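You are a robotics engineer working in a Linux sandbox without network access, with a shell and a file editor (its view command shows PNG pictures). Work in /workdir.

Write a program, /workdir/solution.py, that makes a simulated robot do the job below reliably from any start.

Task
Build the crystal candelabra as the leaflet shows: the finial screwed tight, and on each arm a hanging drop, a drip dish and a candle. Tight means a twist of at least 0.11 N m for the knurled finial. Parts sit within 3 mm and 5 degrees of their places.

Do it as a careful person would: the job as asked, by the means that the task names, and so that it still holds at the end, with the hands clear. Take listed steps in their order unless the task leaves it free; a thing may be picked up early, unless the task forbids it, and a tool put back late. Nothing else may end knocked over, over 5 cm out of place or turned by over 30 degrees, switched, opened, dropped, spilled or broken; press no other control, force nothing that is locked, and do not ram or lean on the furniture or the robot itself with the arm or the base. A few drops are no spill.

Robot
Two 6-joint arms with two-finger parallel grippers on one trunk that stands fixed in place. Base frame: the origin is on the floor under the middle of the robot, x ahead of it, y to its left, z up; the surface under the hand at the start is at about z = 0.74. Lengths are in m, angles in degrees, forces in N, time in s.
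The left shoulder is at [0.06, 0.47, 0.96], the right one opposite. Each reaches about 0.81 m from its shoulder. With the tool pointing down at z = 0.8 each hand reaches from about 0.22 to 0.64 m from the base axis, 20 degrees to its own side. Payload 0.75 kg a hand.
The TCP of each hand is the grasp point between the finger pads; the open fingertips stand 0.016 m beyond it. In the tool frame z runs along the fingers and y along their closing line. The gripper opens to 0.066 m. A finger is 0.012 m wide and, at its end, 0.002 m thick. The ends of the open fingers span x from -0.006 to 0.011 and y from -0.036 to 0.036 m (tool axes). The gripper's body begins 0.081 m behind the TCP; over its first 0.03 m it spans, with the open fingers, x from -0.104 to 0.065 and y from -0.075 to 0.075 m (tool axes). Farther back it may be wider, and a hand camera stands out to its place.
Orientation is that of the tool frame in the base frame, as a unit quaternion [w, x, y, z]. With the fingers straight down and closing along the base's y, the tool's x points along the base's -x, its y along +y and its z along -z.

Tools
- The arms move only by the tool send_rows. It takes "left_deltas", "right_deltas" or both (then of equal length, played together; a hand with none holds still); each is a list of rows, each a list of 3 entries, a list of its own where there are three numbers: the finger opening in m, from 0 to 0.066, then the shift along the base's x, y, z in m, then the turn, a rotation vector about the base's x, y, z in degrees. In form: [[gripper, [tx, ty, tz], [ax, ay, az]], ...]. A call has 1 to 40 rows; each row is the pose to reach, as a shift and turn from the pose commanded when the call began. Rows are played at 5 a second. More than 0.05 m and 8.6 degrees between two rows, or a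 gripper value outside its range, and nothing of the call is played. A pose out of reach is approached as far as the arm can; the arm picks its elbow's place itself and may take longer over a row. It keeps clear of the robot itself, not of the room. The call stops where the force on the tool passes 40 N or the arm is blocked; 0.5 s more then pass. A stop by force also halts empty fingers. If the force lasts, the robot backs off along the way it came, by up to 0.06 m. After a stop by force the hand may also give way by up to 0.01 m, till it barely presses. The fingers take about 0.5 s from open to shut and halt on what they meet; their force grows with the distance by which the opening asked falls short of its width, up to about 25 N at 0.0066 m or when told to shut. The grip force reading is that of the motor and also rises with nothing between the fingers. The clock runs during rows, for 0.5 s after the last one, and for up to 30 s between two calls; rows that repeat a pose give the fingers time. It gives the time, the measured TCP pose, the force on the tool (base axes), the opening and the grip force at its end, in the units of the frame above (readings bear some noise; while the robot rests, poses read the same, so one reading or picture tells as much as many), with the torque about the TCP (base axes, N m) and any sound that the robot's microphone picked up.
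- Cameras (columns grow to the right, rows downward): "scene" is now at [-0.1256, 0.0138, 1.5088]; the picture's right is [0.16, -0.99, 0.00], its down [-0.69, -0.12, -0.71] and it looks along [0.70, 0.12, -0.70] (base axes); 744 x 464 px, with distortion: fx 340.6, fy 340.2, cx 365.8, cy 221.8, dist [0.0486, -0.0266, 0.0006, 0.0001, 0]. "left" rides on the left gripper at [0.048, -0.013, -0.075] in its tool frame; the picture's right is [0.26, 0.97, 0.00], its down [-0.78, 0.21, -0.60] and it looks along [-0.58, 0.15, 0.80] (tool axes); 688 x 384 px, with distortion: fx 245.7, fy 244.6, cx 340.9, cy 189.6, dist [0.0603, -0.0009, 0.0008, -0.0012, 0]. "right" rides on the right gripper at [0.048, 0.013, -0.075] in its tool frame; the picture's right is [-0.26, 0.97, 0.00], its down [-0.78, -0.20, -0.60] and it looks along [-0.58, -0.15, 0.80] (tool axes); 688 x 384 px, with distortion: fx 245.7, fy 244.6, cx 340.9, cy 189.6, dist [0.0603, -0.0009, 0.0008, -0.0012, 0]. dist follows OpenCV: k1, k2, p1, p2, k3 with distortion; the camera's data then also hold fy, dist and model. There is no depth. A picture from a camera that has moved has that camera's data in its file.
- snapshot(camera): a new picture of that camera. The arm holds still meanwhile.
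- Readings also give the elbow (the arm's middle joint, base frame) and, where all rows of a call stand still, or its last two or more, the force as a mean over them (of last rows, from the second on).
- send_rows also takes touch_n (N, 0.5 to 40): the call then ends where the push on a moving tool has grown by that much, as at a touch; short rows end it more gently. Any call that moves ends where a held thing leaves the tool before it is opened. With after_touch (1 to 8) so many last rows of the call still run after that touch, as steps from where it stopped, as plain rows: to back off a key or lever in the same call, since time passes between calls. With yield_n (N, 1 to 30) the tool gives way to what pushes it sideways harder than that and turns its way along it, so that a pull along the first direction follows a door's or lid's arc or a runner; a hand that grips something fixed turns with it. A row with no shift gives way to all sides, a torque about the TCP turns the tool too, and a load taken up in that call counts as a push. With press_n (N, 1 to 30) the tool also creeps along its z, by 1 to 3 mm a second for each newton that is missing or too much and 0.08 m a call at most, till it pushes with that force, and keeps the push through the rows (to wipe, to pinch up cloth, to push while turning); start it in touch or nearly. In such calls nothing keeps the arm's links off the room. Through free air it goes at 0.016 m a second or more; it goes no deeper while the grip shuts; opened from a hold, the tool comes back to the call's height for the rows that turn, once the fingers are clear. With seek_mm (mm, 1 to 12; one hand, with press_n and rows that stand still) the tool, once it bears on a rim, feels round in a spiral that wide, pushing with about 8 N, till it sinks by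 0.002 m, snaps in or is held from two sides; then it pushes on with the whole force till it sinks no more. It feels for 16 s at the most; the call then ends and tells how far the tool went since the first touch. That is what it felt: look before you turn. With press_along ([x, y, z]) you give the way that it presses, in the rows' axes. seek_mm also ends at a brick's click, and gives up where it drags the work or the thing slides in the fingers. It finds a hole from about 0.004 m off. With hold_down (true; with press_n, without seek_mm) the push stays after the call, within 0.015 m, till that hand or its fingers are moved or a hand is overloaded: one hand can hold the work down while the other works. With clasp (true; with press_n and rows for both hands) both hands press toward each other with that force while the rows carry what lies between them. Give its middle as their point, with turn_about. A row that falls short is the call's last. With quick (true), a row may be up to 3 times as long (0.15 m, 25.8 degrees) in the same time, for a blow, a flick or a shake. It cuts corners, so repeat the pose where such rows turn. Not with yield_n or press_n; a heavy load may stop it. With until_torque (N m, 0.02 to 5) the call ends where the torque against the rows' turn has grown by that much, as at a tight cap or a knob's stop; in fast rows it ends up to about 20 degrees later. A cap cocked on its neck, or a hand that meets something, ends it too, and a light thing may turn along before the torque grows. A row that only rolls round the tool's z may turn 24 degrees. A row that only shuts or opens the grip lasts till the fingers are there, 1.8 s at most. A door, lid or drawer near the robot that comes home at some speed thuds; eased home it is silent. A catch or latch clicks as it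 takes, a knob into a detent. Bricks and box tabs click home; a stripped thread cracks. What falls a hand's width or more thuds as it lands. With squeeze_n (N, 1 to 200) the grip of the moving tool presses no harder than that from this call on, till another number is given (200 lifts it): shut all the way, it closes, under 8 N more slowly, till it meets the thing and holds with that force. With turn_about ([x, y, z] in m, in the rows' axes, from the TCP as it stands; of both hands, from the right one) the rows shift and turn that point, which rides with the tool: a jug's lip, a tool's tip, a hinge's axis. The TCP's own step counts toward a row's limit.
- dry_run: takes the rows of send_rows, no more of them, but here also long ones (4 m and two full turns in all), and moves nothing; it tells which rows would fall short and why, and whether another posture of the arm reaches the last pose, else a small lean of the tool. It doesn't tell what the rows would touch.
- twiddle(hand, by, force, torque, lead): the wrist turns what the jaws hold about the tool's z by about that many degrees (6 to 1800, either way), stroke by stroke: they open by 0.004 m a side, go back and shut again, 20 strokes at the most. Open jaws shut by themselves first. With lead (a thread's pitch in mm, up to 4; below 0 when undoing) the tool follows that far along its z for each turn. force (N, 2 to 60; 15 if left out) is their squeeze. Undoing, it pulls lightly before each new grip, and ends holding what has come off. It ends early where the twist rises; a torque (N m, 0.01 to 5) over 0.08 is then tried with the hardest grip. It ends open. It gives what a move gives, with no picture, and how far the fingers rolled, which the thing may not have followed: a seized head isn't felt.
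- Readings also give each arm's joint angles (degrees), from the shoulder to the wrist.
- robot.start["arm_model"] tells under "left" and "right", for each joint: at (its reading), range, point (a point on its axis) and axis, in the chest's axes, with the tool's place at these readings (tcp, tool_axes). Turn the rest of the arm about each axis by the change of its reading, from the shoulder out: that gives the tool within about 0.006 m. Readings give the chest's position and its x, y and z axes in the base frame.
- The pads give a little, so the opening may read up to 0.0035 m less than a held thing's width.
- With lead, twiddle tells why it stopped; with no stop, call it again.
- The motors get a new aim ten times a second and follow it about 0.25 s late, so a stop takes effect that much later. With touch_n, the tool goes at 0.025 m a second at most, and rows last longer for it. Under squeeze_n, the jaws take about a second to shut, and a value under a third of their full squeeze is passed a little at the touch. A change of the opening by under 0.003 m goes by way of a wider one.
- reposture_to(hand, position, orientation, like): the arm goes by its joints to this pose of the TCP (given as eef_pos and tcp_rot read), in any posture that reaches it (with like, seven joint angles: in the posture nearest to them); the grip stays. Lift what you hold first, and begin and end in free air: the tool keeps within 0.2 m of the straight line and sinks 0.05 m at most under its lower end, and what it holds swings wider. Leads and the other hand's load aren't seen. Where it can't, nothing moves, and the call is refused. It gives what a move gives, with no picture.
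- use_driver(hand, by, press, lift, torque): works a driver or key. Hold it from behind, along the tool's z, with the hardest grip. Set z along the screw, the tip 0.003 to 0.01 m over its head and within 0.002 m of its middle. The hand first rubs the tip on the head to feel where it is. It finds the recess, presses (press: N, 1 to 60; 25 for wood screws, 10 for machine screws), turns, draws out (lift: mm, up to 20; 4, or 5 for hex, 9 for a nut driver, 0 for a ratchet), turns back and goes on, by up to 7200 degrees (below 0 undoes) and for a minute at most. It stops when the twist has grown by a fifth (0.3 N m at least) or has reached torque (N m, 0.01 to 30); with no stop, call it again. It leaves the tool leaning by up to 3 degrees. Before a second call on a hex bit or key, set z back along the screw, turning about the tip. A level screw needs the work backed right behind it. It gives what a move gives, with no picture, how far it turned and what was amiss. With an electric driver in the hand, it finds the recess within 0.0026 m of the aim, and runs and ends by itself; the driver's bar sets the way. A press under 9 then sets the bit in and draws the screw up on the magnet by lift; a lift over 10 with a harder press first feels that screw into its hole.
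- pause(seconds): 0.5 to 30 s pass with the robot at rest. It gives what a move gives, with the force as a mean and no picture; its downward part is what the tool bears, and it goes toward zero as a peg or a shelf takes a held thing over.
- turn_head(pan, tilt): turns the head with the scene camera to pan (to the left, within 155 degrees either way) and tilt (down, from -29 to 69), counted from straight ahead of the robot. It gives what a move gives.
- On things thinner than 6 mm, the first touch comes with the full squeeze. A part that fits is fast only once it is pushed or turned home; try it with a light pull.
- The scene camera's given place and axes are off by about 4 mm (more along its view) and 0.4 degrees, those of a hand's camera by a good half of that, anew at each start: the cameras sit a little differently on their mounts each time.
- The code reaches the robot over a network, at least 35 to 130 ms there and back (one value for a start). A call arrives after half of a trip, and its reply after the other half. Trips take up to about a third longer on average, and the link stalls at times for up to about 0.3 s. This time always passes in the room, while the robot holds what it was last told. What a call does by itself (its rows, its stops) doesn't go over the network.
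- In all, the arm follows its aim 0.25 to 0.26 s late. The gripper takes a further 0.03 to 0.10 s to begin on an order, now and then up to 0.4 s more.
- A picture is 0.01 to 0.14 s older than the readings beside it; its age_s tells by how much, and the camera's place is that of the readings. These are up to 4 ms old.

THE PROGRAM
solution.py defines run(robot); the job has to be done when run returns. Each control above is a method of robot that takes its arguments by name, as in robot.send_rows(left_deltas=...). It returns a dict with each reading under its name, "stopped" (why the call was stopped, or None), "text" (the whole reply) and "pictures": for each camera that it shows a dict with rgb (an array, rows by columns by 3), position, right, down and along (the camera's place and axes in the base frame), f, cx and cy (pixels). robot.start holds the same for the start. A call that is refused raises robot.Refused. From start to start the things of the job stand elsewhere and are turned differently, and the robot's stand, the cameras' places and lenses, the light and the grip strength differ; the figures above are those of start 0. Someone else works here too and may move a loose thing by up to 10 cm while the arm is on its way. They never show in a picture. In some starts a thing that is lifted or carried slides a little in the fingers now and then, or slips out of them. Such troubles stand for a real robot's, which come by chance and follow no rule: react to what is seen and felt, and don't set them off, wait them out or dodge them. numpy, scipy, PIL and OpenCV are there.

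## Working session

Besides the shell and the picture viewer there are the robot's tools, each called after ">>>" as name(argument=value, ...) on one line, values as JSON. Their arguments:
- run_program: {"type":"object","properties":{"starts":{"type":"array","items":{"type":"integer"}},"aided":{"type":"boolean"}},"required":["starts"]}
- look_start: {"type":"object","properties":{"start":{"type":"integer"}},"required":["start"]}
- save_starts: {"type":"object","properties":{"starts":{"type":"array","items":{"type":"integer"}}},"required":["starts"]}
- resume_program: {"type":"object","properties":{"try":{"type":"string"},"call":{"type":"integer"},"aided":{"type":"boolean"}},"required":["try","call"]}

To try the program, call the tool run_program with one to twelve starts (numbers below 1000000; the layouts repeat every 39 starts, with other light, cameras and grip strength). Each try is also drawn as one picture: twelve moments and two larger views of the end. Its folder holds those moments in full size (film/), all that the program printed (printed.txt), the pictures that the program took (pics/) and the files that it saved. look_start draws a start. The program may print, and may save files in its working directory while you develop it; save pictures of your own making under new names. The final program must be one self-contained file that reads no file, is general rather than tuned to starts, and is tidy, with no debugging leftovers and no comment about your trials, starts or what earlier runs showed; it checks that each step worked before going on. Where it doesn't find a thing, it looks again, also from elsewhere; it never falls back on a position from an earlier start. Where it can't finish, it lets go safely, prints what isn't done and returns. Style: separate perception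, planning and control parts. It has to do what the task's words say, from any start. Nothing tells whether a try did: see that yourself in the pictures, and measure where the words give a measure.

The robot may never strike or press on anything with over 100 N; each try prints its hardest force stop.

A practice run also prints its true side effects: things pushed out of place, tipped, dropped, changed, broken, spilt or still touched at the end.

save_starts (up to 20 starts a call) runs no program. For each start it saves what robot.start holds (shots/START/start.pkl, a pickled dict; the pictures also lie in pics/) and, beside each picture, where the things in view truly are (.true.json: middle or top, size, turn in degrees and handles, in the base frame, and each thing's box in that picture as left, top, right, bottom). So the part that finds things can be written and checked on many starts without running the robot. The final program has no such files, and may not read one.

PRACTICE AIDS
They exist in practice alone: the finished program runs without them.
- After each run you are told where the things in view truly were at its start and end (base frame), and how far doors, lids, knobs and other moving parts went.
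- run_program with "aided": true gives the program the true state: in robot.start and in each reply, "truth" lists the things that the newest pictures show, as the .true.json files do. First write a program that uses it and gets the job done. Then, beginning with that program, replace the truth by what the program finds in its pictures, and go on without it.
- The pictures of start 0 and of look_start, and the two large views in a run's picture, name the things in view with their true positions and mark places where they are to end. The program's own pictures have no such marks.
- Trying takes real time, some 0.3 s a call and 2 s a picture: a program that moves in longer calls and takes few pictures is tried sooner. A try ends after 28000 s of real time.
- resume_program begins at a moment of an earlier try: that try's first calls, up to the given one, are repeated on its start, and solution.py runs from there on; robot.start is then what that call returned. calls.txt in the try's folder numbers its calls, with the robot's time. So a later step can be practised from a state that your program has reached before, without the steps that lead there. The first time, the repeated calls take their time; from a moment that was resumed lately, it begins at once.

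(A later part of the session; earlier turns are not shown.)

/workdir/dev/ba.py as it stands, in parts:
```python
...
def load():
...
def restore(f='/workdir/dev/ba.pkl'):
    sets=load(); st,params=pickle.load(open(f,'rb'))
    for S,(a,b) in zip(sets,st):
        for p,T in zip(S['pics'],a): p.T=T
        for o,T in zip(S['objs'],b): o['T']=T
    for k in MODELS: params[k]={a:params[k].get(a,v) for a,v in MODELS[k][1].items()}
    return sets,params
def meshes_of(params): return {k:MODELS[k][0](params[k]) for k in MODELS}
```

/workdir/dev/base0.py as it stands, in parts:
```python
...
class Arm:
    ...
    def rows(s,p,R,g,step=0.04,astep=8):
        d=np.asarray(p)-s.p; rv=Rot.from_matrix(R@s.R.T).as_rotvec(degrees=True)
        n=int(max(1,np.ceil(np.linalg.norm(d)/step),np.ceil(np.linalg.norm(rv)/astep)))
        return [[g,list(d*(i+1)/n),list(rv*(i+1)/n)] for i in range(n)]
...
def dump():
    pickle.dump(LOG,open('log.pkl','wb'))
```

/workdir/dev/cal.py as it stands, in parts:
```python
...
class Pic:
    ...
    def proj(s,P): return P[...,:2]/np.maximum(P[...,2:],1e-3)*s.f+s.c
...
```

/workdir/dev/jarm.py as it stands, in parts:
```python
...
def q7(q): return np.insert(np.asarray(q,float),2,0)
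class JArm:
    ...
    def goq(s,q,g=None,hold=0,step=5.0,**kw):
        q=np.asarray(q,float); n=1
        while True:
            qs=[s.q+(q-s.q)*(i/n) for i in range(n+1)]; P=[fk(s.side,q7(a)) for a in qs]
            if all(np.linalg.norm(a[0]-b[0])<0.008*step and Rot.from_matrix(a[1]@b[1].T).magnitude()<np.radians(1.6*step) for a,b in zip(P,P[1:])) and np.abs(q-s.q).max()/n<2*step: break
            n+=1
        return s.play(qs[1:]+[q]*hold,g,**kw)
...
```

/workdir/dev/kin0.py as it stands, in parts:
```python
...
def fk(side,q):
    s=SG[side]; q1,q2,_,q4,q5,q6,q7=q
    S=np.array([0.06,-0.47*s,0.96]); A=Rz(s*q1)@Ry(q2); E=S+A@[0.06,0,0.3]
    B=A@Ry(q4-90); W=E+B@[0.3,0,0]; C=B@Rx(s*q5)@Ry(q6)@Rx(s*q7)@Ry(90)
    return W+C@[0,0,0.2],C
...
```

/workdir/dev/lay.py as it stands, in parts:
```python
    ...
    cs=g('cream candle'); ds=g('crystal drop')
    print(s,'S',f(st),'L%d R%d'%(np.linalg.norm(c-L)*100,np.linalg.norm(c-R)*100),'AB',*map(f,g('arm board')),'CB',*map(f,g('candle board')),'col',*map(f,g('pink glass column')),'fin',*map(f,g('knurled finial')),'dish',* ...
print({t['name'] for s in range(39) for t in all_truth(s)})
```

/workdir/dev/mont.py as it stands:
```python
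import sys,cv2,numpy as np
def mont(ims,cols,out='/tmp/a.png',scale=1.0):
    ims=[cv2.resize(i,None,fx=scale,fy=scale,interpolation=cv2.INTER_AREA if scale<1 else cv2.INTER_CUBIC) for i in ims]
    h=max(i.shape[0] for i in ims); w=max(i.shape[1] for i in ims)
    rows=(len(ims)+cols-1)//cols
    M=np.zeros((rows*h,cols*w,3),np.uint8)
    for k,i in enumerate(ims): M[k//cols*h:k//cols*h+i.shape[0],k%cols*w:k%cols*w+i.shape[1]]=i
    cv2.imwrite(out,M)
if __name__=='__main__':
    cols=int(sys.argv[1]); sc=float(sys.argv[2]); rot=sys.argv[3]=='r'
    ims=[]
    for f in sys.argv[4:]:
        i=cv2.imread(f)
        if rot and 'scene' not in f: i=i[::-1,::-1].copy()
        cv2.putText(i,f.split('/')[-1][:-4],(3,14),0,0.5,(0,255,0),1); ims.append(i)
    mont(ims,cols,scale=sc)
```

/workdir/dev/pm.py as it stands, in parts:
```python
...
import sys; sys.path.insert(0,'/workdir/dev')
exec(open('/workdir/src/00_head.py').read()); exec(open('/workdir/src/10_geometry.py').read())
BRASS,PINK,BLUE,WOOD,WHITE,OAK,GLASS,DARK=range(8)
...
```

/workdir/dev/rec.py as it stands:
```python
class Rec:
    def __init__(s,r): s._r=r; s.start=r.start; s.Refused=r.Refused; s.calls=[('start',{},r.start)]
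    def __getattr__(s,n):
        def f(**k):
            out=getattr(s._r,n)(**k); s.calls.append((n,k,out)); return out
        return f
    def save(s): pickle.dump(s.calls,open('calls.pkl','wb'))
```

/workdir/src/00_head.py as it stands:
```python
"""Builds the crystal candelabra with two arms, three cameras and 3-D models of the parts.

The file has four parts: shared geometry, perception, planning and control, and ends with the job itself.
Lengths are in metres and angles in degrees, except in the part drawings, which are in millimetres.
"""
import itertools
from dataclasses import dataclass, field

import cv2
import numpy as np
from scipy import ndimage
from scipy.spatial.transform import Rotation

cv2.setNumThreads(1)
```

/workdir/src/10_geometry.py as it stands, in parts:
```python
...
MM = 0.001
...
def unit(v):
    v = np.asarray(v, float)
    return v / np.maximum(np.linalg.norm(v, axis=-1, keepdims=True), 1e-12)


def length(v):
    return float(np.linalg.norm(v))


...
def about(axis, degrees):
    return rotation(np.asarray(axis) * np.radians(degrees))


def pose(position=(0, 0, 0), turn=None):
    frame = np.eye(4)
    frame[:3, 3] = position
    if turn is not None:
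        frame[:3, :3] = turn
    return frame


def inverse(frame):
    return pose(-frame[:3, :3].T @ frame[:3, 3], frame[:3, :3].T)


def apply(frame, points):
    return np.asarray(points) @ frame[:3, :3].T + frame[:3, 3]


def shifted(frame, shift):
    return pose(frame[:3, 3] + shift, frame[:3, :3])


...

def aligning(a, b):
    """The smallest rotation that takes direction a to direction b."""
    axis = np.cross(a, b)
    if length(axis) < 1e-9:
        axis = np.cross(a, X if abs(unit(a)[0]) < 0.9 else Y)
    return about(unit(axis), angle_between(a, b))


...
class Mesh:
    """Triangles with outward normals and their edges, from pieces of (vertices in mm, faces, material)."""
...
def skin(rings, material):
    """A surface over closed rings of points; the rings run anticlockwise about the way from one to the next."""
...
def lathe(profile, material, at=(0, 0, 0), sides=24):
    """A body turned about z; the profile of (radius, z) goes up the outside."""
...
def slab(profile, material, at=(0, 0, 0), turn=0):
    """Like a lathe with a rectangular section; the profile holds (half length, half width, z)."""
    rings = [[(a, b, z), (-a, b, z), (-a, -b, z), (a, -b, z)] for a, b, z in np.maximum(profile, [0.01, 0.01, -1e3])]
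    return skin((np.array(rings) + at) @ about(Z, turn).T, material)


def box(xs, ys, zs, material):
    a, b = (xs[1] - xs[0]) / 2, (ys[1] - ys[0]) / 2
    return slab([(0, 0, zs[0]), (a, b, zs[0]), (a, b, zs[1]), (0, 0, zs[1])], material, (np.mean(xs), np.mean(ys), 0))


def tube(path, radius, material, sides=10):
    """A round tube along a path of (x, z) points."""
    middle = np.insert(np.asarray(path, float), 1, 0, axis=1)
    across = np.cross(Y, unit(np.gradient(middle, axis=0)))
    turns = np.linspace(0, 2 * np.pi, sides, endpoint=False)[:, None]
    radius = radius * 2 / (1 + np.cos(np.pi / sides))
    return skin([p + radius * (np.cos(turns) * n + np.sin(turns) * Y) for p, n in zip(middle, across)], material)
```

View /tmp/a.png

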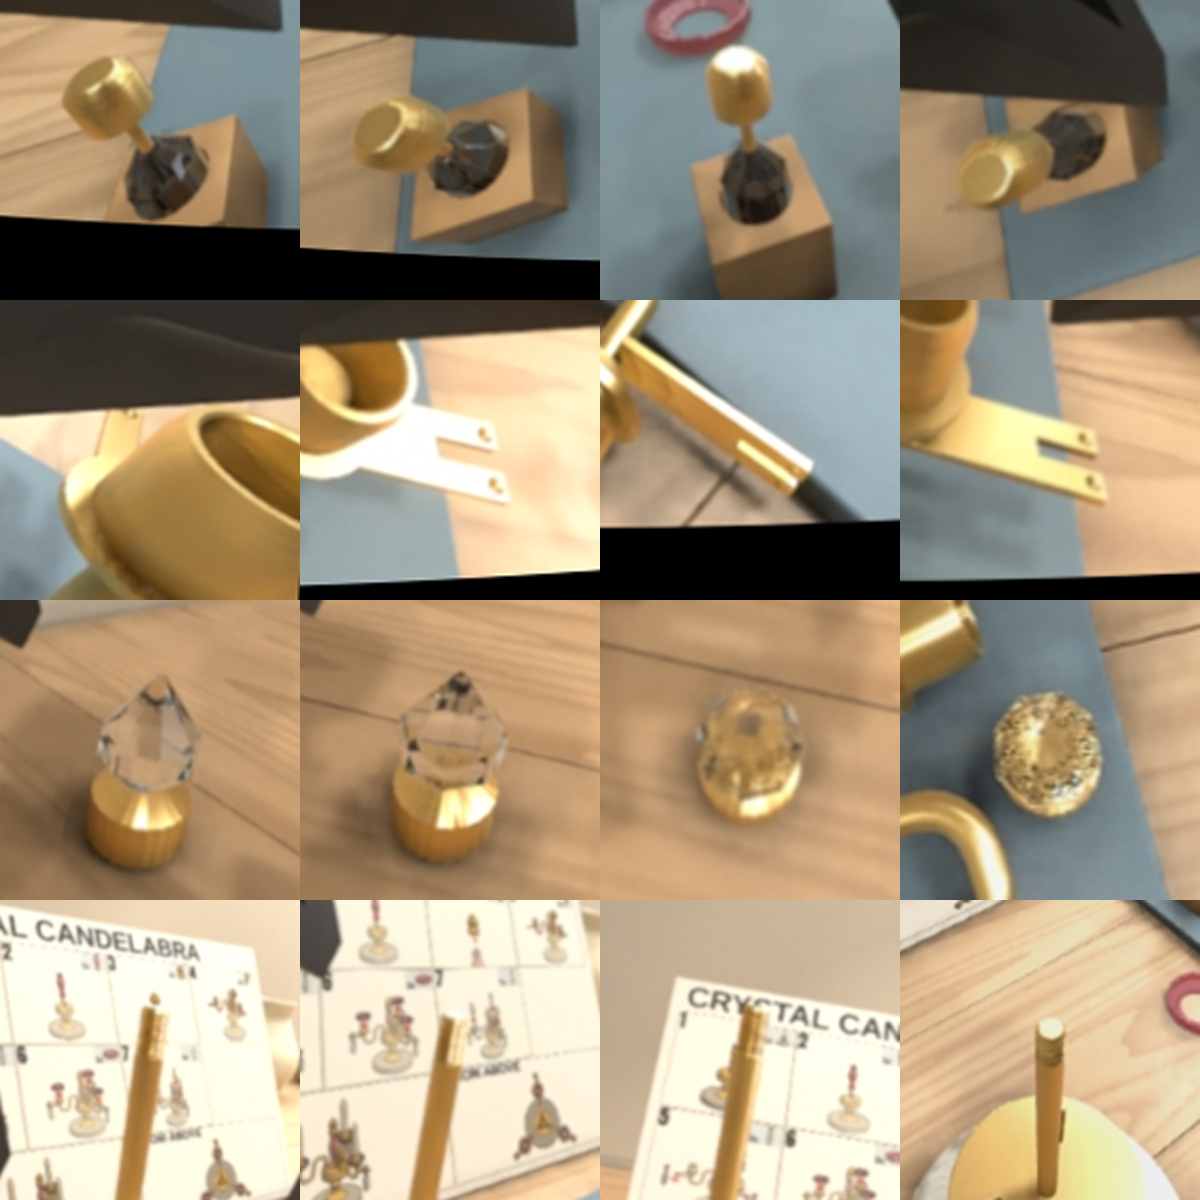

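```bash
cd /workdir; cat > src/20_models.py <<'E'


# ======================================================================================================================
# Models of the parts
# ======================================================================================================================

TABLE = 0.74
BOARD_TOP = TABLE + 0.014
BRASS, PINK, BLUE, OAK, CREAM, MARBLE, GLASS, SHADE = range(8)
PAD = np.array([0.0035, 0, 0.008])  # where a gripped spot lies in the tool frame


@dataclass
class Grasp:
    frame: np.ndarray  # the tool in the part's frame
    width: float
    cost: float

    @property
    def opening(self):
        return min(self.width + 0.018, 0.066)


def grasps_at(spot, width, leans, cost=0.0, axis=Z, turns=(0,), depth=0.0):
    """Grasps across a stretch of a part; a lean of 0 comes down its axis and a turn of 0 closes along y."""
    found = []
    for lean, turn, roll in itertools.product(leans, turns, (0, 180)):
        tool = aligning(Z, axis) @ about(Z, turn) @ about(Y, 180 - lean) @ about(Z, roll)
        found.append(Grasp(pose(np.array(spot) * MM - tool @ (PAD + depth * MM * Z), tool), width * MM, cost))
    return found


@dataclass(eq=False)
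class Kind:
    name: str
    mesh: Mesh
    round: bool = True
    grasps: list = field(default_factory=list)

    @cached_property
    def surface(self):
        """Points strewn densely over the surface, with the material and the normal at each."""
        corners = self.mesh.vertices[self.mesh.faces]
        area = np.linalg.norm(np.cross(corners[:, 1] - corners[:, 0], corners[:, 2] - corners[:, 0]), axis=1) / 2
        random = np.random.default_rng(0)
        faces = random.choice(len(area), int(2.5 * area.sum() / self.cell ** 2), p=area / area.sum())
        points = np.einsum("nk,nki->ni", random.dirichlet(np.ones(3), len(faces)), corners[faces])
        return points, self.mesh.material[faces], self.mesh.normals[faces]

    @property
    def cell(self):
        return 0.0015 if self.mesh.radius < 0.1 else 0.003

    @cached_property
    def shell(self):
        """A few surface points that stand for the part where it moves."""
        points = self.surface[0]
        return points[np.unique(np.floor(points / 0.011), axis=0, return_index=True)[1]]

    @cached_property
    def distances(self):
        points = self.surface[0]
        corner = points.min(0) - 0.012
        cells = tuple(np.rint((points - corner) / self.cell).astype(int).T)
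        nearest = np.full(np.rint((points.max(0) + 0.012 - corner) / self.cell).astype(int) + 1, -1, np.int32)
        nearest[cells] = np.arange(len(points))
        hits = nearest[tuple(ndimage.distance_transform_edt(nearest < 0, return_distances=False, return_indices=True))]
        centres = np.moveaxis(np.indices(nearest.shape, np.float32), 0, -1) * self.cell + corner.astype(np.float32)
        gap = np.linalg.norm(centres - points.astype(np.float32)[hits], axis=-1)
        return corner, np.where(ndimage.binary_fill_holes(nearest >= 0) & (nearest < 0), -gap, gap)

    def distance(self, points):
        """The distance from the part to points in its frame; an underestimate far away."""
        corner, grid = self.distances
        place = (points - corner) / self.cell
        inside = np.clip(place, 0, np.array(grid.shape) - 1)
        near = grid[tuple(np.moveaxis(np.rint(inside).astype(int), -1, 0))]
        beyond = np.linalg.norm(place - inside, axis=-1) * self.cell
        return np.where(beyond > 0, np.hypot(near, beyond), near)


def fork():
    outline = [(81, -10), (138.2, -10), (138.2, -2.7), (121.7, -2.7), (121.7, 2.7), (138.2, 2.7), (138.2, 10), (81, 10)]
    vertices, faces, _ = skin([[(x, y, z) for x, y in outline] for z in (17.4, 20.3)], BRASS)
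    lid = np.array([(0, 1, 2), (0, 2, 3), (0, 3, 4), (0, 4, 7), (4, 5, 6), (4, 6, 7)])
    return vertices, np.r_[faces, lid[:, ::-1], lid + 8], BRASS


def board(*blocks):
    return Mesh(box((-120, 120), (-160, 160), (0, 14), BLUE),
                *[box((x - half, x + half), (y - half, y + half), (13, top), OAK) for x, y, half, top in blocks])


LEANS = range(0, 181, 15)
SIDEWAYS = range(30, 151, 15)
ALL_ROUND = range(0, 360, 30)

STAND = Kind("stand", Mesh(
    lathe([(0, 0), (80, 0), (80, 22.7), (74.9, 26.2), (0, 26.2)], MARBLE, sides=48),
    lathe([(33.4, 25), (33.4, 29.9), (10.9, 47.3), (8.9, 54.9), (15.6, 67), (9, 79.8), (12.2, 85.7), (33.7, 90.8),
           (39.8, 97.1), (39.8, 119), (0, 119)], BRASS, sides=36),
    lathe([(3.7, 118), (3.7, 235), (0, 235)], BRASS, sides=12),
    *[slab([(7.1, 4, 118.5), (7.1, 4, 119.05), (0, 0, 119.05)], SHADE, (26, 0, 0), turn) for turn in (0, 120, 240)]),
    round=False)
COLUMN = Kind("column", Mesh(
    lathe([(4.6, 0), (12.8, 0), (13.8, 5.1), (9, 14.8), (9.2, 31.5), (16.5, 57.6), (16.5, 71.1), (9.4, 92), (11.9, 105),
           (4.6, 105), (4.6, 0)], PINK)),
    grasps=grasps_at((0, 0, 64), 33, LEANS) + grasps_at((0, 0, 23), 18, range(60, 121, 15), 1.0))
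FINIAL = Kind("finial", Mesh(
    lathe([(0, 0), (13.2, 0), (13.2, 15.8), (7.8, 19.8), (0, 19.8)], BRASS),
    lathe([(7.8, 19.8), (14, 30), (11, 39), (0, 50)], GLASS, sides=12)),
    grasps=grasps_at((0, 0, 9.5), 26.4, LEANS) + grasps_at((0, 0, 30), 27, SIDEWAYS, 2.0))
ARM = Kind("arm", Mesh(
    box((-7.1, 7.1), (-3.3, 3.3), (-19, 0), BRASS),
    box((-6.7, 6.7), (-5.8, 5.8), (0, 19), BRASS),
    tube([(0, 18), (0.3, 34.2), (5.5, 42.1), (18.6, 44.1), (29.7, 41), (35.5, 33.2), (40.7, -1.9), (45.5, -8.8),
          (53.3, -12.5), (68, -12.4), (76.1, -7.5), (80, 0.1), (80.2, 24.6)], 4.8, BRASS),
    lathe([(0, 23.6), (6, 23.6), (19, 32.8), (19, 35.5), (14.5, 35.5), (13.5, 61.4), (11.2, 61.4), (11.2, 39.3),
           (0, 39.3)], BRASS, (80.2, 0, 0)),
    fork()), round=False,
    grasps=grasps_at((80.2, 0, 50), 28, range(0, 136, 15), 0.5, turns=ALL_ROUND)
    + grasps_at((37, 0, 24), 9.6, range(0, 136, 15), 1.0, axis=(-0.15, 0, 1), turns=ALL_ROUND)
    + grasps_at((0, 0, 12), 11.6, range(0, 136, 15), 1.0, turns=(0, 90, 180, 270)))
DROP = Kind("drop", Mesh(
    lathe([(0, 65.1), (2.1, 65.1), (7.4, 66.9), (7.4, 78), (5.6, 80), (0, 80)], BRASS, sides=16),
    lathe([(1.4, 47), (1.4, 66)], BRASS, sides=10),
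    lathe([(0, 0), (9, 14), (9, 30), (3, 48), (0, 48)], GLASS, sides=12)),
    grasps=grasps_at((0, 0, 73), 14.8, range(0, 136, 15), depth=2) + grasps_at((0, 0, 24), 18, range(60, 181, 15), 1.0))
DISH = Kind("dish", Mesh(
    lathe([(14.8, 0), (19, 0), (26.8, 5.1), (27.5, 14), (25.5, 14), (24.4, 7.8), (14.8, 2.8), (14.8, 0)], PINK, sides=32)),
    grasps=grasps_at((0, 0, 10), 54.5, LEANS))
CANDLE = Kind("candle", Mesh(lathe([(0, 0), (10.8, 0), (9.2, 112.9), (3, 121.9), (0, 121.9)], CREAM)),
              grasps=grasps_at((0, 0, 95), 19, range(0, 121, 15), 0.3) + grasps_at((0, 0, 60), 20, SIDEWAYS)
              + grasps_at((0, 0, 25), 21, range(60, 181, 15), 0.5))
ARM_BOARD = Kind("arm board", board(*[(-30, y, 13.9, 48.7) for y in (-100, 0, 100)]), round=False)
CANDLE_BOARD = Kind("candle board", board(*[(x, -110, 15.9, 48.7) for x in (-80, 0, 80)],
                                          *[(x, 100, 17.2, 34.7) for x in (-80, 0, 80)]), round=False)

# Where the parts belong: column, finial and arms in the stand's frame, the others in their arm's.
SOCKETS = [pose(turn=about(Z, turn)) @ pose((0.026, 0, 0.119)) for turn in (0, 120, 240)]
SEATS = {COLUMN: pose((0, 0, 0.119)), FINIAL: pose((0, 0, 0.224)), DROP: pose((0.125, 0, -0.045)),
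         DISH: pose((0.0802, 0, 0.0355)), CANDLE: pose((0.0802, 0, 0.0393))}
# The way to the seat, as offsets from it: where the part waits, and where it is about to meet its counterpart.
WAYS_IN = {COLUMN: [(0, 0, 0.131), (0, 0, 0.119)], FINIAL: [(0, 0, 0.026), (0, 0, 0.014)],
           ARM: [(0, 0, 0.036), (0, 0, 0.022)], DROP: [(0.031, 0, 0.009), (0.019, 0, 0.009), (0, 0, 0.009)],
           DISH: [(0, 0, 0.043), (0, 0, 0.029)], CANDLE: [(0, 0, 0.039), (0, 0, 0.025)]}


# ======================================================================================================================
# Model of the robot
# ======================================================================================================================

SIDES = ("left", "right")
JOINT_LOW = np.array([-120, -100, 10, -170, 22, -170])
JOINT_HIGH = np.array([120, 66, 160, 170, 115, 170])
UPPER_ARM, FOREARM, HAND = np.array([0.06, 0, 0.3]), 0.3, 0.2
FINGER_TIP = 0.015


def shoulder(side):
    return np.array([0.06, 0.47 if side == "left" else -0.47, 0.96])


def handedness(side):
    return -1 if side == "left" else 1


def turns_about(axis, degrees):
    """Rotation matrices about axis 0, 1 or 2 for an array of angles."""
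    c, s = np.cos(np.radians(degrees)), np.sin(np.radians(degrees))
    i, j = (axis + 1) % 3, (axis + 2) % 3
    matrix = np.zeros(np.shape(degrees) + (3, 3))
    matrix[..., axis, axis] = 1
    matrix[..., i, i], matrix[..., i, j], matrix[..., j, i], matrix[..., j, j] = c, -s, s, c
    return matrix


def linkage(side, joints):
    """The tool frames and the elbows for an array of six joint angles each."""
    q = np.moveaxis(np.asarray(joints, float), -1, 0)
    sign = handedness(side)
    upper = turns_about(2, sign * q[0]) @ turns_about(1, q[1])
    lower = upper @ turns_about(1, q[2] - 90)
    tool = lower @ turns_about(0, sign * q[3]) @ turns_about(1, q[4]) @ turns_about(0, sign * q[5]) @ turns_about(1, 90)
    elbow = shoulder(side) + upper @ UPPER_ARM
    return pose(elbow + FOREARM * lower[..., 0] + HAND * tool[..., 2], tool), elbow


def forward(side, joints):
    return linkage(side, joints)[0]


def joints_for(side, tools):
    """The joint angles for an array of tool frames, and by how many degrees they keep within their limits."""
    wrist = tools[..., :3, 3] - HAND * tools[..., :3, 2] - shoulder(side)
    upper, crook = length(UPPER_ARM), np.degrees(np.arctan2(UPPER_ARM[0], UPPER_ARM[2]))
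    reach = np.linalg.norm(wrist, axis=-1)
    arc = lambda cosine: np.degrees(np.arccos(np.clip(cosine, -1, 1)))
    swing = np.degrees(np.arctan2(wrist[..., 1], wrist[..., 0]))
    lift = arc(wrist[..., 2] / reach) - arc((upper ** 2 + reach ** 2 - FOREARM ** 2) / (2 * upper * reach)) - crook
    bend = 180 + crook - arc((upper ** 2 + FOREARM ** 2 - reach ** 2) / (2 * upper * FOREARM))
    rest = np.swapaxes(turns_about(2, swing) @ turns_about(1, lift + bend - 90), -1, -2) @ tools[..., :3, :3]
    twist = np.degrees(np.arctan2(rest[..., 1, 2], -rest[..., 2, 2]))
    roll = np.degrees(np.arctan2(rest[..., 0, 1], -rest[..., 0, 0]))
    sign = handedness(side)
    joints = np.stack([sign * swing, lift, bend, sign * twist, arc(rest[..., 0, 2]), sign * roll], -1)
    return joints, joint_room(joints)


def joint_room(joints):
    return np.minimum(joints - JOINT_LOW, JOINT_HIGH - joints).min(-1)


def finger_section(z):
    """The least and greatest x and y of a finger at the tool's z; y counts outward from the jaw's opening."""
    back = np.minimum((FINGER_TIP - z) / 0.07, 1)
    return tuple(MM * (tip + back * (root - tip)) for tip, root in ((-1, -25), (9, 23), (0, 6.5), (2, 31)))


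def finger_spheres():
    spheres = []
    for z in np.array([13.5, 9, 3, -4, -12, -21, -32, -45, -60]) * MM:
        x0, x1, y0, y1 = finger_section(z)
        radius = (y1 - y0) / 2
        spheres += [(x, y0 + radius, z, radius + 0.02 * (FINGER_TIP - z)) for x in np.linspace(x0 + radius, x1 - radius, 3)]
    return np.array(spheres)


FINGER = finger_spheres()
HOUSING = MM * np.array([(x, y, -94, 25) for x in (-11, 11) for y in (-56, -28, 0, 28, 56)]
                        + [(48, -10, -86, 20), (48, 10, -86, 20), (-48, 0, -122, 25), (-87, 0, -117, 37),
                           (0, 0, -135, 36), (0, 0, -168, 36), (0, 0, -200, 38)])


def hand_spheres(opening):
    """Spheres (x, y, z, radius) that cover the gripper, in the tool frame; the fingers' come first."""
    finger = FINGER + [0, opening / 2, 0, 0]
    return np.r_[finger, finger * [1, -1, 1, 1], HOUSING]
E
python3 - <<'E'
import re
s=open('/workdir/src/10_geometry.py').read()
s=s.replace('''def pose(position=(0, 0, 0), turn=None):
    frame = np.eye(4)
    frame[:3, 3] = position
    if turn is not None:
        frame[:3, :3] = turn
    return frame


def inverse(frame):
    return pose(-frame[:3, :3].T @ frame[:3, 3], frame[:3, :3].T)


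def apply(frame, points):
    return np.asarray(points) @ frame[:3, :3].T + frame[:3, 3]


def shifted(frame, shift):
    return pose(frame[:3, 3] + shift, frame[:3, :3])
''','''def pose(position=(0, 0, 0), turn=np.eye(3)):
    """A 4 x 4 frame, or an array of them."""
    frame = np.zeros(np.broadcast_shapes(np.shape(position)[:-1], np.shape(turn)[:-2]) + (4, 4))
    frame[..., :3, :3], frame[..., :3, 3], frame[..., 3, 3] = turn, position, 1
    return frame


def inverse(frame):
    back = np.swapaxes(frame[..., :3, :3], -1, -2)
    return pose(-(back @ frame[..., :3, 3:])[..., 0], back)


def apply(frame, points):
    """Points carried by a frame; an array of frames gives one set of points for each."""
    shift = frame[:3, 3] if frame.ndim == 2 else frame[..., None, :3, 3]
    return np.asarray(points) @ np.swapaxes(frame[..., :3, :3], -1, -2) + shift


def shifted(frame, shift):
    return pose(frame[..., :3, 3] + shift, frame[..., :3, :3])
''')
s=s.replace('''def aligning(a, b):
    """The smallest rotation that takes direction a to direction b."""
    axis = np.cross(a, b)
    if length(axis) < 1e-9:
        axis = np.cross(a, X if abs(unit(a)[0]) < 0.9 else Y)
''','''def aligning(a, b):
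    """The smallest rotation that takes direction a to direction b."""
    axis = np.cross(a, b)
    if length(axis) < 1e-9:
        axis = np.cross(a, X if abs(unit(a)[0]) < 0.9 else Y)
''')
open('/workdir/src/10_geometry.py','w').write(s)
s=open('/workdir/src/00_head.py').read()
s=s.replace('from dataclasses import dataclass, field\n','from dataclasses import dataclass, field\nfrom functools import cached_property\n')
open('/workdir/src/00_head.py','w').write(s)
E
cat > dev/e8.py <<'E'
def run(robot):
    robot=Rec(robot); a=JArm(robot,'left')
    q0=np.array([0,0,80,0,60,0.]); a.goq(q0)
    out=[]
    for q5 in (0,90):
      for q7_ in range(-170,171,34):
        qs=[np.array([0,0,80,q5*t,60,q7_*t]) for t in np.linspace(0.1,1,10)]+[np.array([0,0,80,q5,q6,q7_]) for q6 in range(65,126,4)]
        p0,R0=fk('left',q7(a.q)); rows=[]
        for q in qs:
            p,R=fk('left',q7(q)); rows.append([0.066,list(p-p0),list(Rot.from_matrix(R@R0.T).as_rotvec(degrees=True))])
        try: t=robot.dry_run(left_deltas=rows)['text']
        except Exception as e: t=str(e)
        out.append(f'{q5} {q7_} {t}')
    open('dry.txt','w').write('\n\n'.join(out))
E
cat dev/base0.py dev/kin0.py dev/jarm.py dev/rec.py dev/e8.py > solution.py
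```

```text
(no output)
```

>>> run_program(starts=[11], aided=true)

```text
start 11: the program ran to its end; ended at 6 s after 23 calls; force stops 0; side effects: none; picture: runs/011_start11/film.png
truly, at the start (base frame, m): candelabra stand middle [0.49, 0.038, 0.857], turned -75.0 degrees; scroll arm middle [0.308, 0.262, 0.804], turned -89.0 degrees; crystal drop middle [0.325, -0.225, 0.794], turned -90.0 degrees; pink drip dish middle [0.556, -0.13, 0.747], turned 47.0 degrees; cream candle middle [0.535, -0.225, 0.815], turned -90.0 degrees; scroll arm middle [0.408, 0.263, 0.804], turned -89.0 degrees; crystal drop middle [0.326, -0.305, 0.794], turned -90.0 degrees; pink drip dish middle [0.456, -0.309, 0.761], turned -90.0 degrees; cream candle middle [0.535, -0.305, 0.815], turned -90.0 degrees; scroll arm middle [0.508, 0.265, 0.804], turned -89.0 degrees; crystal drop middle [0.326, -0.385, 0.794], turned -90.0 degrees; pink drip dish middle [0.569, -0.47, 0.747], turned -53.0 degrees; cream candle middle [0.535, -0.385, 0.815], turned -90.0 degrees; pink glass column middle [0.395, 0.505, 0.792], turned 52.0 degrees; knurled finial middle [0.538, 0.486, 0.765], turned -41.0 degrees; candle board middle [0.435, -0.305, 0.764], turned -90.0 degrees
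truly, at the end (base frame, m): candelabra stand middle [0.49, 0.038, 0.857], turned -75.0 degrees; scroll arm middle [0.308, 0.262, 0.804], turned -89.0 degrees; crystal drop middle [0.325, -0.225, 0.794], turned -90.0 degrees; pink drip dish middle [0.556, -0.13, 0.747], turned 47.0 degrees; cream candle middle [0.535, -0.225, 0.815], turned -90.0 degrees; scroll arm middle [0.408, 0.263, 0.804], turned -89.0 degrees; crystal drop middle [0.326, -0.305, 0.794], turned -90.0 degrees; pink drip dish middle [0.456, -0.309, 0.761], turned -90.0 degrees; cream candle middle [0.535, -0.305, 0.815], turned -90.0 degrees; scroll arm middle [0.508, 0.265, 0.804], turned -89.0 degrees; crystal drop middle [0.326, -0.385, 0.794], turned -90.0 degrees; pink drip dish middle [0.569, -0.47, 0.747], turned -53.0 degrees; cream candle middle [0.535, -0.385, 0.815], turned -90.0 degrees; pink glass column middle [0.395, 0.505, 0.792], turned 52.0 degrees; knurled finial middle [0.538, 0.486, 0.765], turned -41.0 degrees; candle board middle [0.435, -0.305, 0.764], turned -90.0 degrees
```

```bash
cd /workdir; grep -v '^$' runs/011_start11/dry.txt | cut -c1-330 | head -50
```

```text
0 -170 left hand would fall short: row 26 (row 26: joint 5 at its end (1 is at the shoulder); short by 0.007 m and 2.0 degrees; no clear posture reaches the last pose from here; it does with the tool turned by [11.0, -9.0, -6.0] degrees about the base axes)
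0 -136 left hand would fall short: row 26 (row 26: joint 5 at its end (1 is at the shoulder); short by 0.008 m and 2.0 degrees; no clear posture reaches the last pose from here; it does with the tool turned by [9.0, -11.0, -5.0] degrees about the base axes)
0 -102 left hand would fall short: row 26 (row 26: joint 5 at its end (1 is at the shoulder); short by 0.007 m and 2.0 degrees; no clear posture reaches the last pose from here; it does with the tool turned by [13.0, -3.0, -6.0] degrees about the base axes)
0 -68 left hand would fall short: row 26 (row 26: joint 5 at its end (1 is at the shoulder); short by 0.007 m and 2.0 degrees; no clear posture reaches the last pose from here; it does with the tool turned by [13.0, -6.0, -6.0] degrees about the base axes)
0 -34 left hand would fall short: row 26 (row 26: joint 5 at its end (1 is at the shoulder); short by 0.005 m and 1.0 degrees; no clear posture reaches the last pose from here; it does with the tool turned by [11.0, -8.0, -5.0] degrees about the base axes)
0 0 every row is in reach
0 34 every row is in reach
0 68 every row is in reach
0 102 every row is in reach
0 136 left hand would fall short: row 26 (row 26: joint 5 at its end (1 is at the shoulder); short by 0.005 m and 1.0 degrees; no clear posture reaches the last pose from here; it does with the tool turned by [10.0, -10.0, -5.0] degrees about the base axes)
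0 170 left hand would fall short: row 26 (row 26: joint 5 at its end (1 is at the shoulder); short by 0.006 m and 2.0 degrees; no clear posture reaches the last pose from here; it does with the tool turned by [13.0, -3.0, -6.0] degrees about the base axes)
90 -170 every row is in reach
90 -136 every row is in reach
90 -102 every row is in reach
90 -68 every row is in reach
90 -34 every row is in reach
90 0 every row is in reach
90 34 every row is in reach
90 68 every row is in reach
90 102 every row is in reach
90 136 left hand would fall short: row 10, 13, 14, 15, 16, 17, 18, 19, 20, 21, 22, 23, 24, 25, 26 (row 10: the arm is stretched; short by 0.024 m and 286.0 degrees; another posture of the arm reaches the last pose)
90 170 left hand would fall short: row 9, 10, 11, 12, 13, 14, 15, 16, 17, 18, 19, 20, 21, 22, 23, 24, 25, 26 (row 9: the arm is stretched; short by 0.023 m and 275.0 degrees; another posture of the arm reaches the last pose)
```

```bash
cd /workdir
cat > dev/lib.py <<'E'
import glob,sys,pickle,json,time
sys.path.insert(0,'/workdir/dev')
for _f in sorted(glob.glob('/workdir/src/[0-9]*.py')): exec(compile(open(_f).read(),_f,'exec'))
from mont import mont
NAMES={'scroll arm':ARM,'candelabra stand':STAND,'pink glass column':COLUMN,'knurled finial':FINIAL,'pink drip dish':DISH,'cream candle':CANDLE,'crystal drop':DROP,'arm board':ARM_BOARD,'candle board':CANDLE_BOARD}
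def all_truth(s):
    T={}
    for c in ['scene','left','right']:
        for t in json.load(open(f'/workdir/shots/{s}/pics/000_{c}.true.json'))['things']: T[(t['name'],tuple(t['centre']))]=t
    return list(T.values())
def truth_frame(t):
    k=NAMES[t['name']]; R=about(Z,t['yaw']-(30 if k is STAND else 0))
    R=R@(about(Y,t['tilt']) if k is ARM and t['tilt']<8 else about(X,t['tilt']))
    mid={CANDLE:[0,0,0.061],ARM_BOARD:[0,0,.024],CANDLE_BOARD:[0,0,.024]}.get(k,k.mesh.middle)
    return k,pose(np.array(t['centre'])-R@mid,R)
E
cat > dev/feas.py <<'E'
from lib import *
SP=pose(turn=turns_about(2,np.arange(0,360,15)))
def clear(side,q,op,bodies):
    T,el=linkage(side,q); S=hand_spheres(op); P=apply(T,S[:,:3]); w=P[:,-1]
    fa=w[:,None]+(el-w)[:,None]*np.linspace(0.12,0.8,6)[:,None]; P=np.concatenate([P,fa],1); r=np.r_[S[:,3],[0.036]*6]
    d=P[...,2]-TABLE-r
    for k,F in bodies:
        L=apply(inverse(F),P.reshape(-1,3)); near=np.flatnonzero(((L-k.mesh.middle)**2).sum(1)<(k.mesh.radius+0.06)**2)
        df=d.reshape(-1); df[near]=np.minimum(df[near],k.distance(L[near])-r[near%len(r)])
    br=P[:,len(S)-4]-w; ax=unit(el-w); t=np.maximum((br*ax).sum(1),0)
    return np.minimum(d.min(1),np.linalg.norm(br-ax*t[:,None],axis=1)-0.064)
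def place(side,k,seat,bodies):
    out=[]
    G=np.array([g.frame for g in k.grasps]); sp=SP if k.round else SP[:1]
    T=(seat@sp)[None]@G[:,None]; gi=np.repeat(np.arange(len(G)),len(sp)); T=T.reshape(-1,4,4)
    ways=[T]+[shifted(T,seat[:3,:3]@o) for o in WAYS_IN[k][::2]]+[shifted(T,-0.04*T[:,:3,2])]
    Q,room=joints_for(side,np.array(ways)); ok=(room>0).all(0)&(np.abs(Q-Q[0]).max((0,2))<50)
    c=np.full(len(T),-1.)
    for w in {g.width for g in k.grasps}:
        i=np.flatnonzero(ok&(np.array([g.width for g in k.grasps])[gi]==w))
        if not len(i): continue
        op=min(w+0.016,0.066)
        c[i]=np.minimum(np.min([clear(side,q[i],op,bodies) for q in Q],0),np.min([clear(side,q[i],op,[(k,seat)]) for q in Q[[0,-1]]],0)+0.002)
    return gi,T,c,room.min(0)
if __name__=='__main__':
  t0=time.time()
  for s in range(39):
    th=[truth_frame(t) for t in all_truth(s) if t['name'] in NAMES]; S=[F for k,F in th if k is STAND][0]
    B=[(k,F) for k,F in th if k in(STAND,CANDLE,CANDLE_BOARD,DROP)]; line=f'{s:2d} '
    def rep(k,seat):
        r=''
        for side in SIDES:
            gi,T,c,room=place(side,k,seat,B); ok=(c>0.003)&(room>2)
            r+=('%3d'%np.degrees(np.arccos(-T[ok,2,2])).min() if ok.any() else '  -')
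        B.append((k,seat)); return r+'|'
    line+='col'+rep(COLUMN,S@SEATS[COLUMN])+'fin'+rep(FINIAL,S@SEATS[FINIAL])+' arm'
    for o in SOCKETS: line+=rep(ARM,S@o)
    for k in (DROP,DISH,CANDLE):
        B[:]=[b for b in B if b[0] is not k]; line+=' '+k.name[:4]
        for o in SOCKETS: line+=rep(k,S@o@SEATS[k])
    print(line)
  print(time.time()-t0)
E
cd dev; python3 feas.py
```

```text
 0 col 15 15|fin 15  0| arm  0 75|  0  0|  -  0| drop  0  -|  0  0|  -  0| dish  0  -|  0  0|  -  0| cand 15 30|  0  0| 45  0|
 1 col 15 90|fin  0 60| arm  0 90| 15 30| 15  -| drop  0  -| 30 30| 30  -| dish  0 75| 15 30| 15  -| cand  0 60| 30 45| 15  -|
 2 col  0 60|fin  0 60| arm  0 30|  0 90|  0  -| drop  0 15|  0  -|  0  -| dish  0 30|  0 60|  0  -| cand  0 30|  0 60|  0  -|
 3 col  0 74|fin  0 74| arm 15 90|  0  -|  0 45| drop 29  -|  0  -|  0 29| dish 15  -|  0  -|  0 45| cand 15 60|  0  -|  0 45|
 4 col 15 60|fin 15 45| arm  0  -|  0 15|  - 45| drop  0  -|  0 15|  - 60| dish  0  -|  0 15|  - 45| cand  0  -|  0 30| 45 45|
 5 col  0 45|fin  0 29| arm  0  -|  0 15| 15 15| drop  0  -|  0 15| 29  0| dish  0  -|  0 15| 15 15| cand  0  -|  0 29| 29 29|
 6 col 15 60|fin 15 60| arm  - 74|  0  -|  0 29| drop  -  -|  0  -|  0 15| dish  - 60|  0  -|  0 29| cand 45 60|  0  -|  0 29|
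 7 col  0 30|fin  0 30| arm  0  0| 15 45|  0 45| drop 15  0| 30  -|  0 75| dish  0  0| 15 45|  0 45| cand 15  0| 30 45|  0 45|
 8 col 45 29|fin 29 29| arm 60  0| 45  -|  0 29| drop  -  0| 74  -|  0 60| dish 45  0| 45  -|  0 29| cand 45 15| 45 60| 15 29|
 9 col 15 60|fin 15 60| arm 15 15| 60  -|  0  -| drop 15  0|  -  -|  0  -| dish 15 15|  -  -|  0  -| cand 15 29| 45 74|  0  -|
10 col  0 29|fin  0 29| arm  0 29| 15  0|  0  -| drop  0 45| 29  0|  0  -| dish  0 29| 15  0|  0  -| cand  0 29| 29 15|  0  -|
11 col 30 45|fin 15 30| arm 45  0| 45  -|  0 30| drop 75  0| 75  -|  0 60| dish 45  0| 45  -|  0 30| cand 45 15| 45  -|  0 45|
12 col 15 45|fin  0 29| arm  0  -|  0 29| 15  0| drop  0  -|  0 60| 74  0| dish  0  -|  0 29| 15  0| cand 15  -|  0 29| 29 15|
13 col 15 30|fin  0 30| arm  0 60|  0  0| 60 15| drop  0  -|  0  0|  - 60| dish  0  -|  0  0| 45 15| cand  0 45|  0  0| 30 30|
14 col 15 45|fin  0 45| arm  0  -|  0 29| 15 15| drop  0  -|  0 60|  -  0| dish  0  -|  0 29| 15 15| cand 15  -|  0 29| 29 29|
15 col  0 45|fin  0 45| arm 15 29|  0  -|  0 15| drop 29 60|  0  -|  0  0| dish 15 29|  0  -|  0 15| cand 15 29|  0  -|  0 29|
16 col 29  -|fin 15  -| arm  0  -| 29 45| 45  -| drop  0  -|  - 29|  -  -| dish  0  -| 29 45| 45  -| cand  0  -| 29 45| 45  -|
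17 col 15 60|fin 15 45| arm  0  -|  0 29|  - 90| drop  0  -|  0 15|  -  -| dish  0  -|  0 15|  - 60| cand  0  -|  0 29| 45 60|
18 col 45 15|fin 29  0| arm  -  0|  0 15| 29  0| drop  -  0|  0  -| 60  0| dish  -  0|  0 15| 29  0| cand  - 15| 15 29| 29  0|
19 col 15 15|fin 15  0| arm 45 15|  0 15| 15  0| drop  - 15|  0 29| 60  0| dish 45 15|  0 15| 15  0| cand 29 15|  0 29| 29  0|
20 col 45 29|fin 29 15| arm 45  0| 60 45|  0 29| drop 74  0|  -  -|  0 60| dish 45  0| 45 45|  0 29| cand 45  0| 45 45|  0 29|
21 col 15 29|fin 15 15| arm  0 74|  0 15| 60  0| drop  0  -|  0 15|  -  0| dish  0  -|  0 15| 45  0| cand 15 45|  0 15| 29  0|
22 col  0 60|fin  0 60| arm  0  -|  0 30|  0  -| drop  0  -|  0 15|  0  -| dish  0  -|  0 30|  0  -| cand  0  -|  0 30|  0  -|
23 col 15 29|fin  0 29| arm  0  -|  0 15| 60  0| drop  0  -|  0 15|  -  0| dish  0  -|  0 15| 45  0| cand 15  -|  0 29| 29 15|
24 col 29 45|fin 29 29| arm 15  -|  0 15|  - 15| drop 60  -|  0 15|  -  0| dish 15  -|  0 15|  - 15| cand 29  -|  0 29| 60 29|
25 col 15 45|fin 15 29| arm 74 29|  0  -|  0  0| drop  - 60|  0  -|  0  0| dish  - 29|  0  -|  0  0| cand 45 29|  0  -|  0 15|
26 col 29 29|fin 15 29| arm 15  -|  0 15| 60  0| drop 60  -|  0 15|  -  0| dish 15  -|  0 15|  -  0| cand 29  -|  0 29| 45 15|
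27 col 15  -|fin 15 74| arm  0  -|  0 45| 60 60| drop  0  -|  0 45|  -  -| dish  0  -|  0 45| 45 60| cand 15  -|  0 45| 29 60|
28 col  0 45|fin  0 29| arm 15 29|  0  -|  0 15| drop 29 60|  0  -|  0  0| dish 15 29|  0  -|  0 15| cand 29 29|  0  -|  0 15|
29 col 29 45|fin 29 29| arm  0 60| 29  0| 60 60| drop  0  -| 60  0|  -  -| dish  0 45| 29  0|  - 45| cand  0 45| 29 15| 45 45|
30 col 15 45|fin 15 45| arm 15  -|  0 29| 60 15| drop 15  -|  0 45|  -  0| dish 15  -|  0 29| 45 15| cand 15  -|  0 29| 29 29|
31 col  0 74|fin  0 60| arm  0 74|  0  -|  0 45| drop 15  -|  0  -|  0 29| dish  0 74|  0  -|  0 45| cand  0 60|  0  -|  0 45|
32 col  0 60|fin  0 45| arm  0 45| 15 30|  0  -| drop  0 60| 30 15| 15  -| dish  0 45| 15 30|  0  -| cand  0 45| 15 30| 15  -|
33 col 15 30|fin 15 30| arm 15  0| 30 45|  0 45| drop 30  0|  -  -|  0 75| dish 15  0| 45 45|  0 45| cand 30  0| 30 45|  0 45|
34 col  0 30|fin  0 30| arm  0  0| 15 30|  0 60| drop  0  0|  - 60|  0  -| dish  0  0| 15 30|  0  -| cand  0  0| 30 30|  0 60|
35 col 30 45|fin 15 45| arm 45 15| 15  -|  0 45| drop  - 15| 60  -|  0 60| dish 45 15| 15  -|  0 30| cand 45 30| 30  -|  0 45|
36 col 15 45|fin 15 29| arm 15 74|  0 29| 15  0| drop 29  -|  0 60| 60  0| dish 15  -|  0 29| 15  0| cand 29 60|  0 29| 29 15|
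37 col  0 30|fin  0 15| arm  0  0| 15 30|  0 45| drop 15  0| 15 60|  0 75| dish  0  0| 15 30|  0 45| cand 15  0| 15 30|  0 30|
38 col 29 15|fin 15  0| arm  0  0| 60  0| 15 60| drop  0  0|  -  0| 60  -| dish  0  0| 45  0| 15 45| cand  0 15| 45  0| 29 29|
67.29072499275208
```

```bash
cd /workdir
cd dev; cat > colstat.py <<'E'
from ba import *
sets,params=restore(); ms=meshes_of(params); rng=np.random.default_rng(0); D=[]
for S in sets:
    full=[t for t in all_truth(S['s']) if t['name'] in ms]
    for p in S['pics']:
        if getattr(p,'bad',0): continue
        h,w=p.rgb.shape[:2]; lab=np.full((h,w),20,'u1'); Ti=inverse(p.T)
        uu,vv=np.meshgrid(np.arange(w),np.arange(h)); ray=np.dstack([(uu-p.c[0])/p.f[0],(vv-p.c[1])/p.f[1],np.ones((h,w))])@p.T[:3,:3].T
        t=(0.74-p.T[2,3])/np.minimum(ray[...,2],-1e-3); G=p.T[:3,3]+ray*t[...,None]
        lab[(G[...,0]>0.28)&(G[...,0]<0.6)&(np.abs(G[...,1])<0.58)]=10
        for t in full:
            if t['tilt']>=4:
                P=apply(Ti,t['centre'])
                if P[2]>0.03: cv2.circle(lab,tuple(map(int,p.proj(P))),int(0.55*max(t['size'])*p.f[0]/P[2]*1.3),21,-1)
        keep=lab==21; tr=[]
        for o in S['objs']:
            m=ms[o['name']]; T=Ti@o['T']; eye=-T[:3,:3].T@T[:3,3]; fr=m.normals@eye>m.offsets; V=apply(T,m.vertices)[m.faces[fr]]; mat=m.material[fr].copy()
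            if o['name']=='cream candle': mat[:]=3
            ok=(V[...,2]>0.01).all(1); tr+=list(zip(V[ok][...,2].max(1)+(mat[ok]==BLUE)*9,p.proj(V[ok]).clip(-5000,5000),mat[ok]))
            if not ok.all() and 'board' in o['name'] and (V[...,2]>0.01).any(): keep[:]=True
        for z,u,m in sorted(tr,key=lambda a:-a[0]): cv2.fillConvexPoly(lab,(u*8).astype('i4'),int(m),8,3)
        k=np.ones((3,3),'u1'); ok=p.ok&~keep&(cv2.erode(lab,k)==cv2.dilate(lab,k))
        for m in (0,1,2,3,4,5,6,10):
            px=p.rgb[ok&(lab==m)]
            if len(px): D.append((S['s'],p.name,m,px[rng.choice(len(px),min(len(px),150 if p.name!='scene' else 500))]))
pickle.dump(D,open('colstat.pkl','wb'))
E
python3 colstat.py; cat > colplot.py <<'E'
import pickle,numpy as np,cv2
from mont import mont
D=pickle.load(open('colstat.pkl','rb'))
col={0:(0,200,255),1:(255,0,255),2:(255,100,0),3:(0,160,0),4:(120,120,120),5:(0,0,0),10:(0,0,255)}
def f(px): l=np.log(px+6.); return np.c_[l[:,0]-l[:,1],l[:,1]-l[:,2],l[:,1]]
ims=[]
for s in (11,0,3,31,24,28,12,16):
    im=np.full((400,400,3),255,'u1'); im2=im.copy(); P=[]
    for cam in ('scene','left','right'):
        t=[d[3] for d in D if d[:3]==(s,cam,10)]
        if not t: continue
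        ref=np.median(f(np.vstack(t)),0); print(s,cam,np.median(np.vstack(t),0),ref.round(2),end=' | ')
        for d in D:
            if d[:2]==(s,cam) and d[2] in col: P+=[(a,d[2]) for a in f(d[3])-ref]
    print()
    for i in np.random.permutation(len(P)):
        a,m=P[i]; cv2.circle(im,(int(170+a[0]*250),int(250-a[1]*250)),0,col[m]); cv2.circle(im2,(int(300+a[2]*150),int(250-(a[1]-1.0*a[0])*250)),0,col[m])
    ims+=[im,im2]
mont(ims,4)
E
python3 colplot.py
```

```text
11 scene [234. 190. 142.] [0.2  0.28 5.28] | 11 left [210. 168. 125.] [0.2  0.26 5.16] | 11 right [201.  169.5 130. ] [0.17 0.26 5.17] | 
0 scene [219. 180. 138.] [0.18 0.25 5.23] | 0 left [215. 177. 133.] [0.19 0.27 5.21] | 
3 scene [222. 192. 157.] [0.14 0.2  5.29] | 3 left [221. 190. 160.] [0.15 0.19 5.28] | 3 right [240. 204. 164.] [0.16 0.21 5.35] | 
31 scene [253. 209. 158.] [0.19 0.26 5.37] | 31 left [219.5 184.  141. ] [0.17 0.25 5.25] | 31 right [228. 197. 155.] [0.15 0.23 5.31] | 
24 scene [219.5 182.  142. ] [0.18 0.24 5.24] | 24 left [233. 194. 152.] [0.17 0.24 5.3 ] | 24 right [212. 176. 140.] [0.19 0.22 5.2 ] | 
28 scene [241.5 221.  180.5] [0.09 0.19 5.42] | 28 left [225. 190. 151.] [0.16 0.22 5.28] | 28 right [254.  222.  174.5] [0.13 0.23 5.43] | 
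12 scene [231.  201.  160.5] [0.14 0.21 5.33] | 12 left [244. 197. 150.] [0.2  0.25 5.31] | 12 right [234. 203. 162.] [0.16 0.22 5.34] | 
16 scene [237. 211. 174.] [0.11 0.19 5.38] | 16 left [245. 220. 180.] [0.11 0.19 5.42] | 16 right [236.5 201.  160. ] [0.16 0.22 5.33] | 
```

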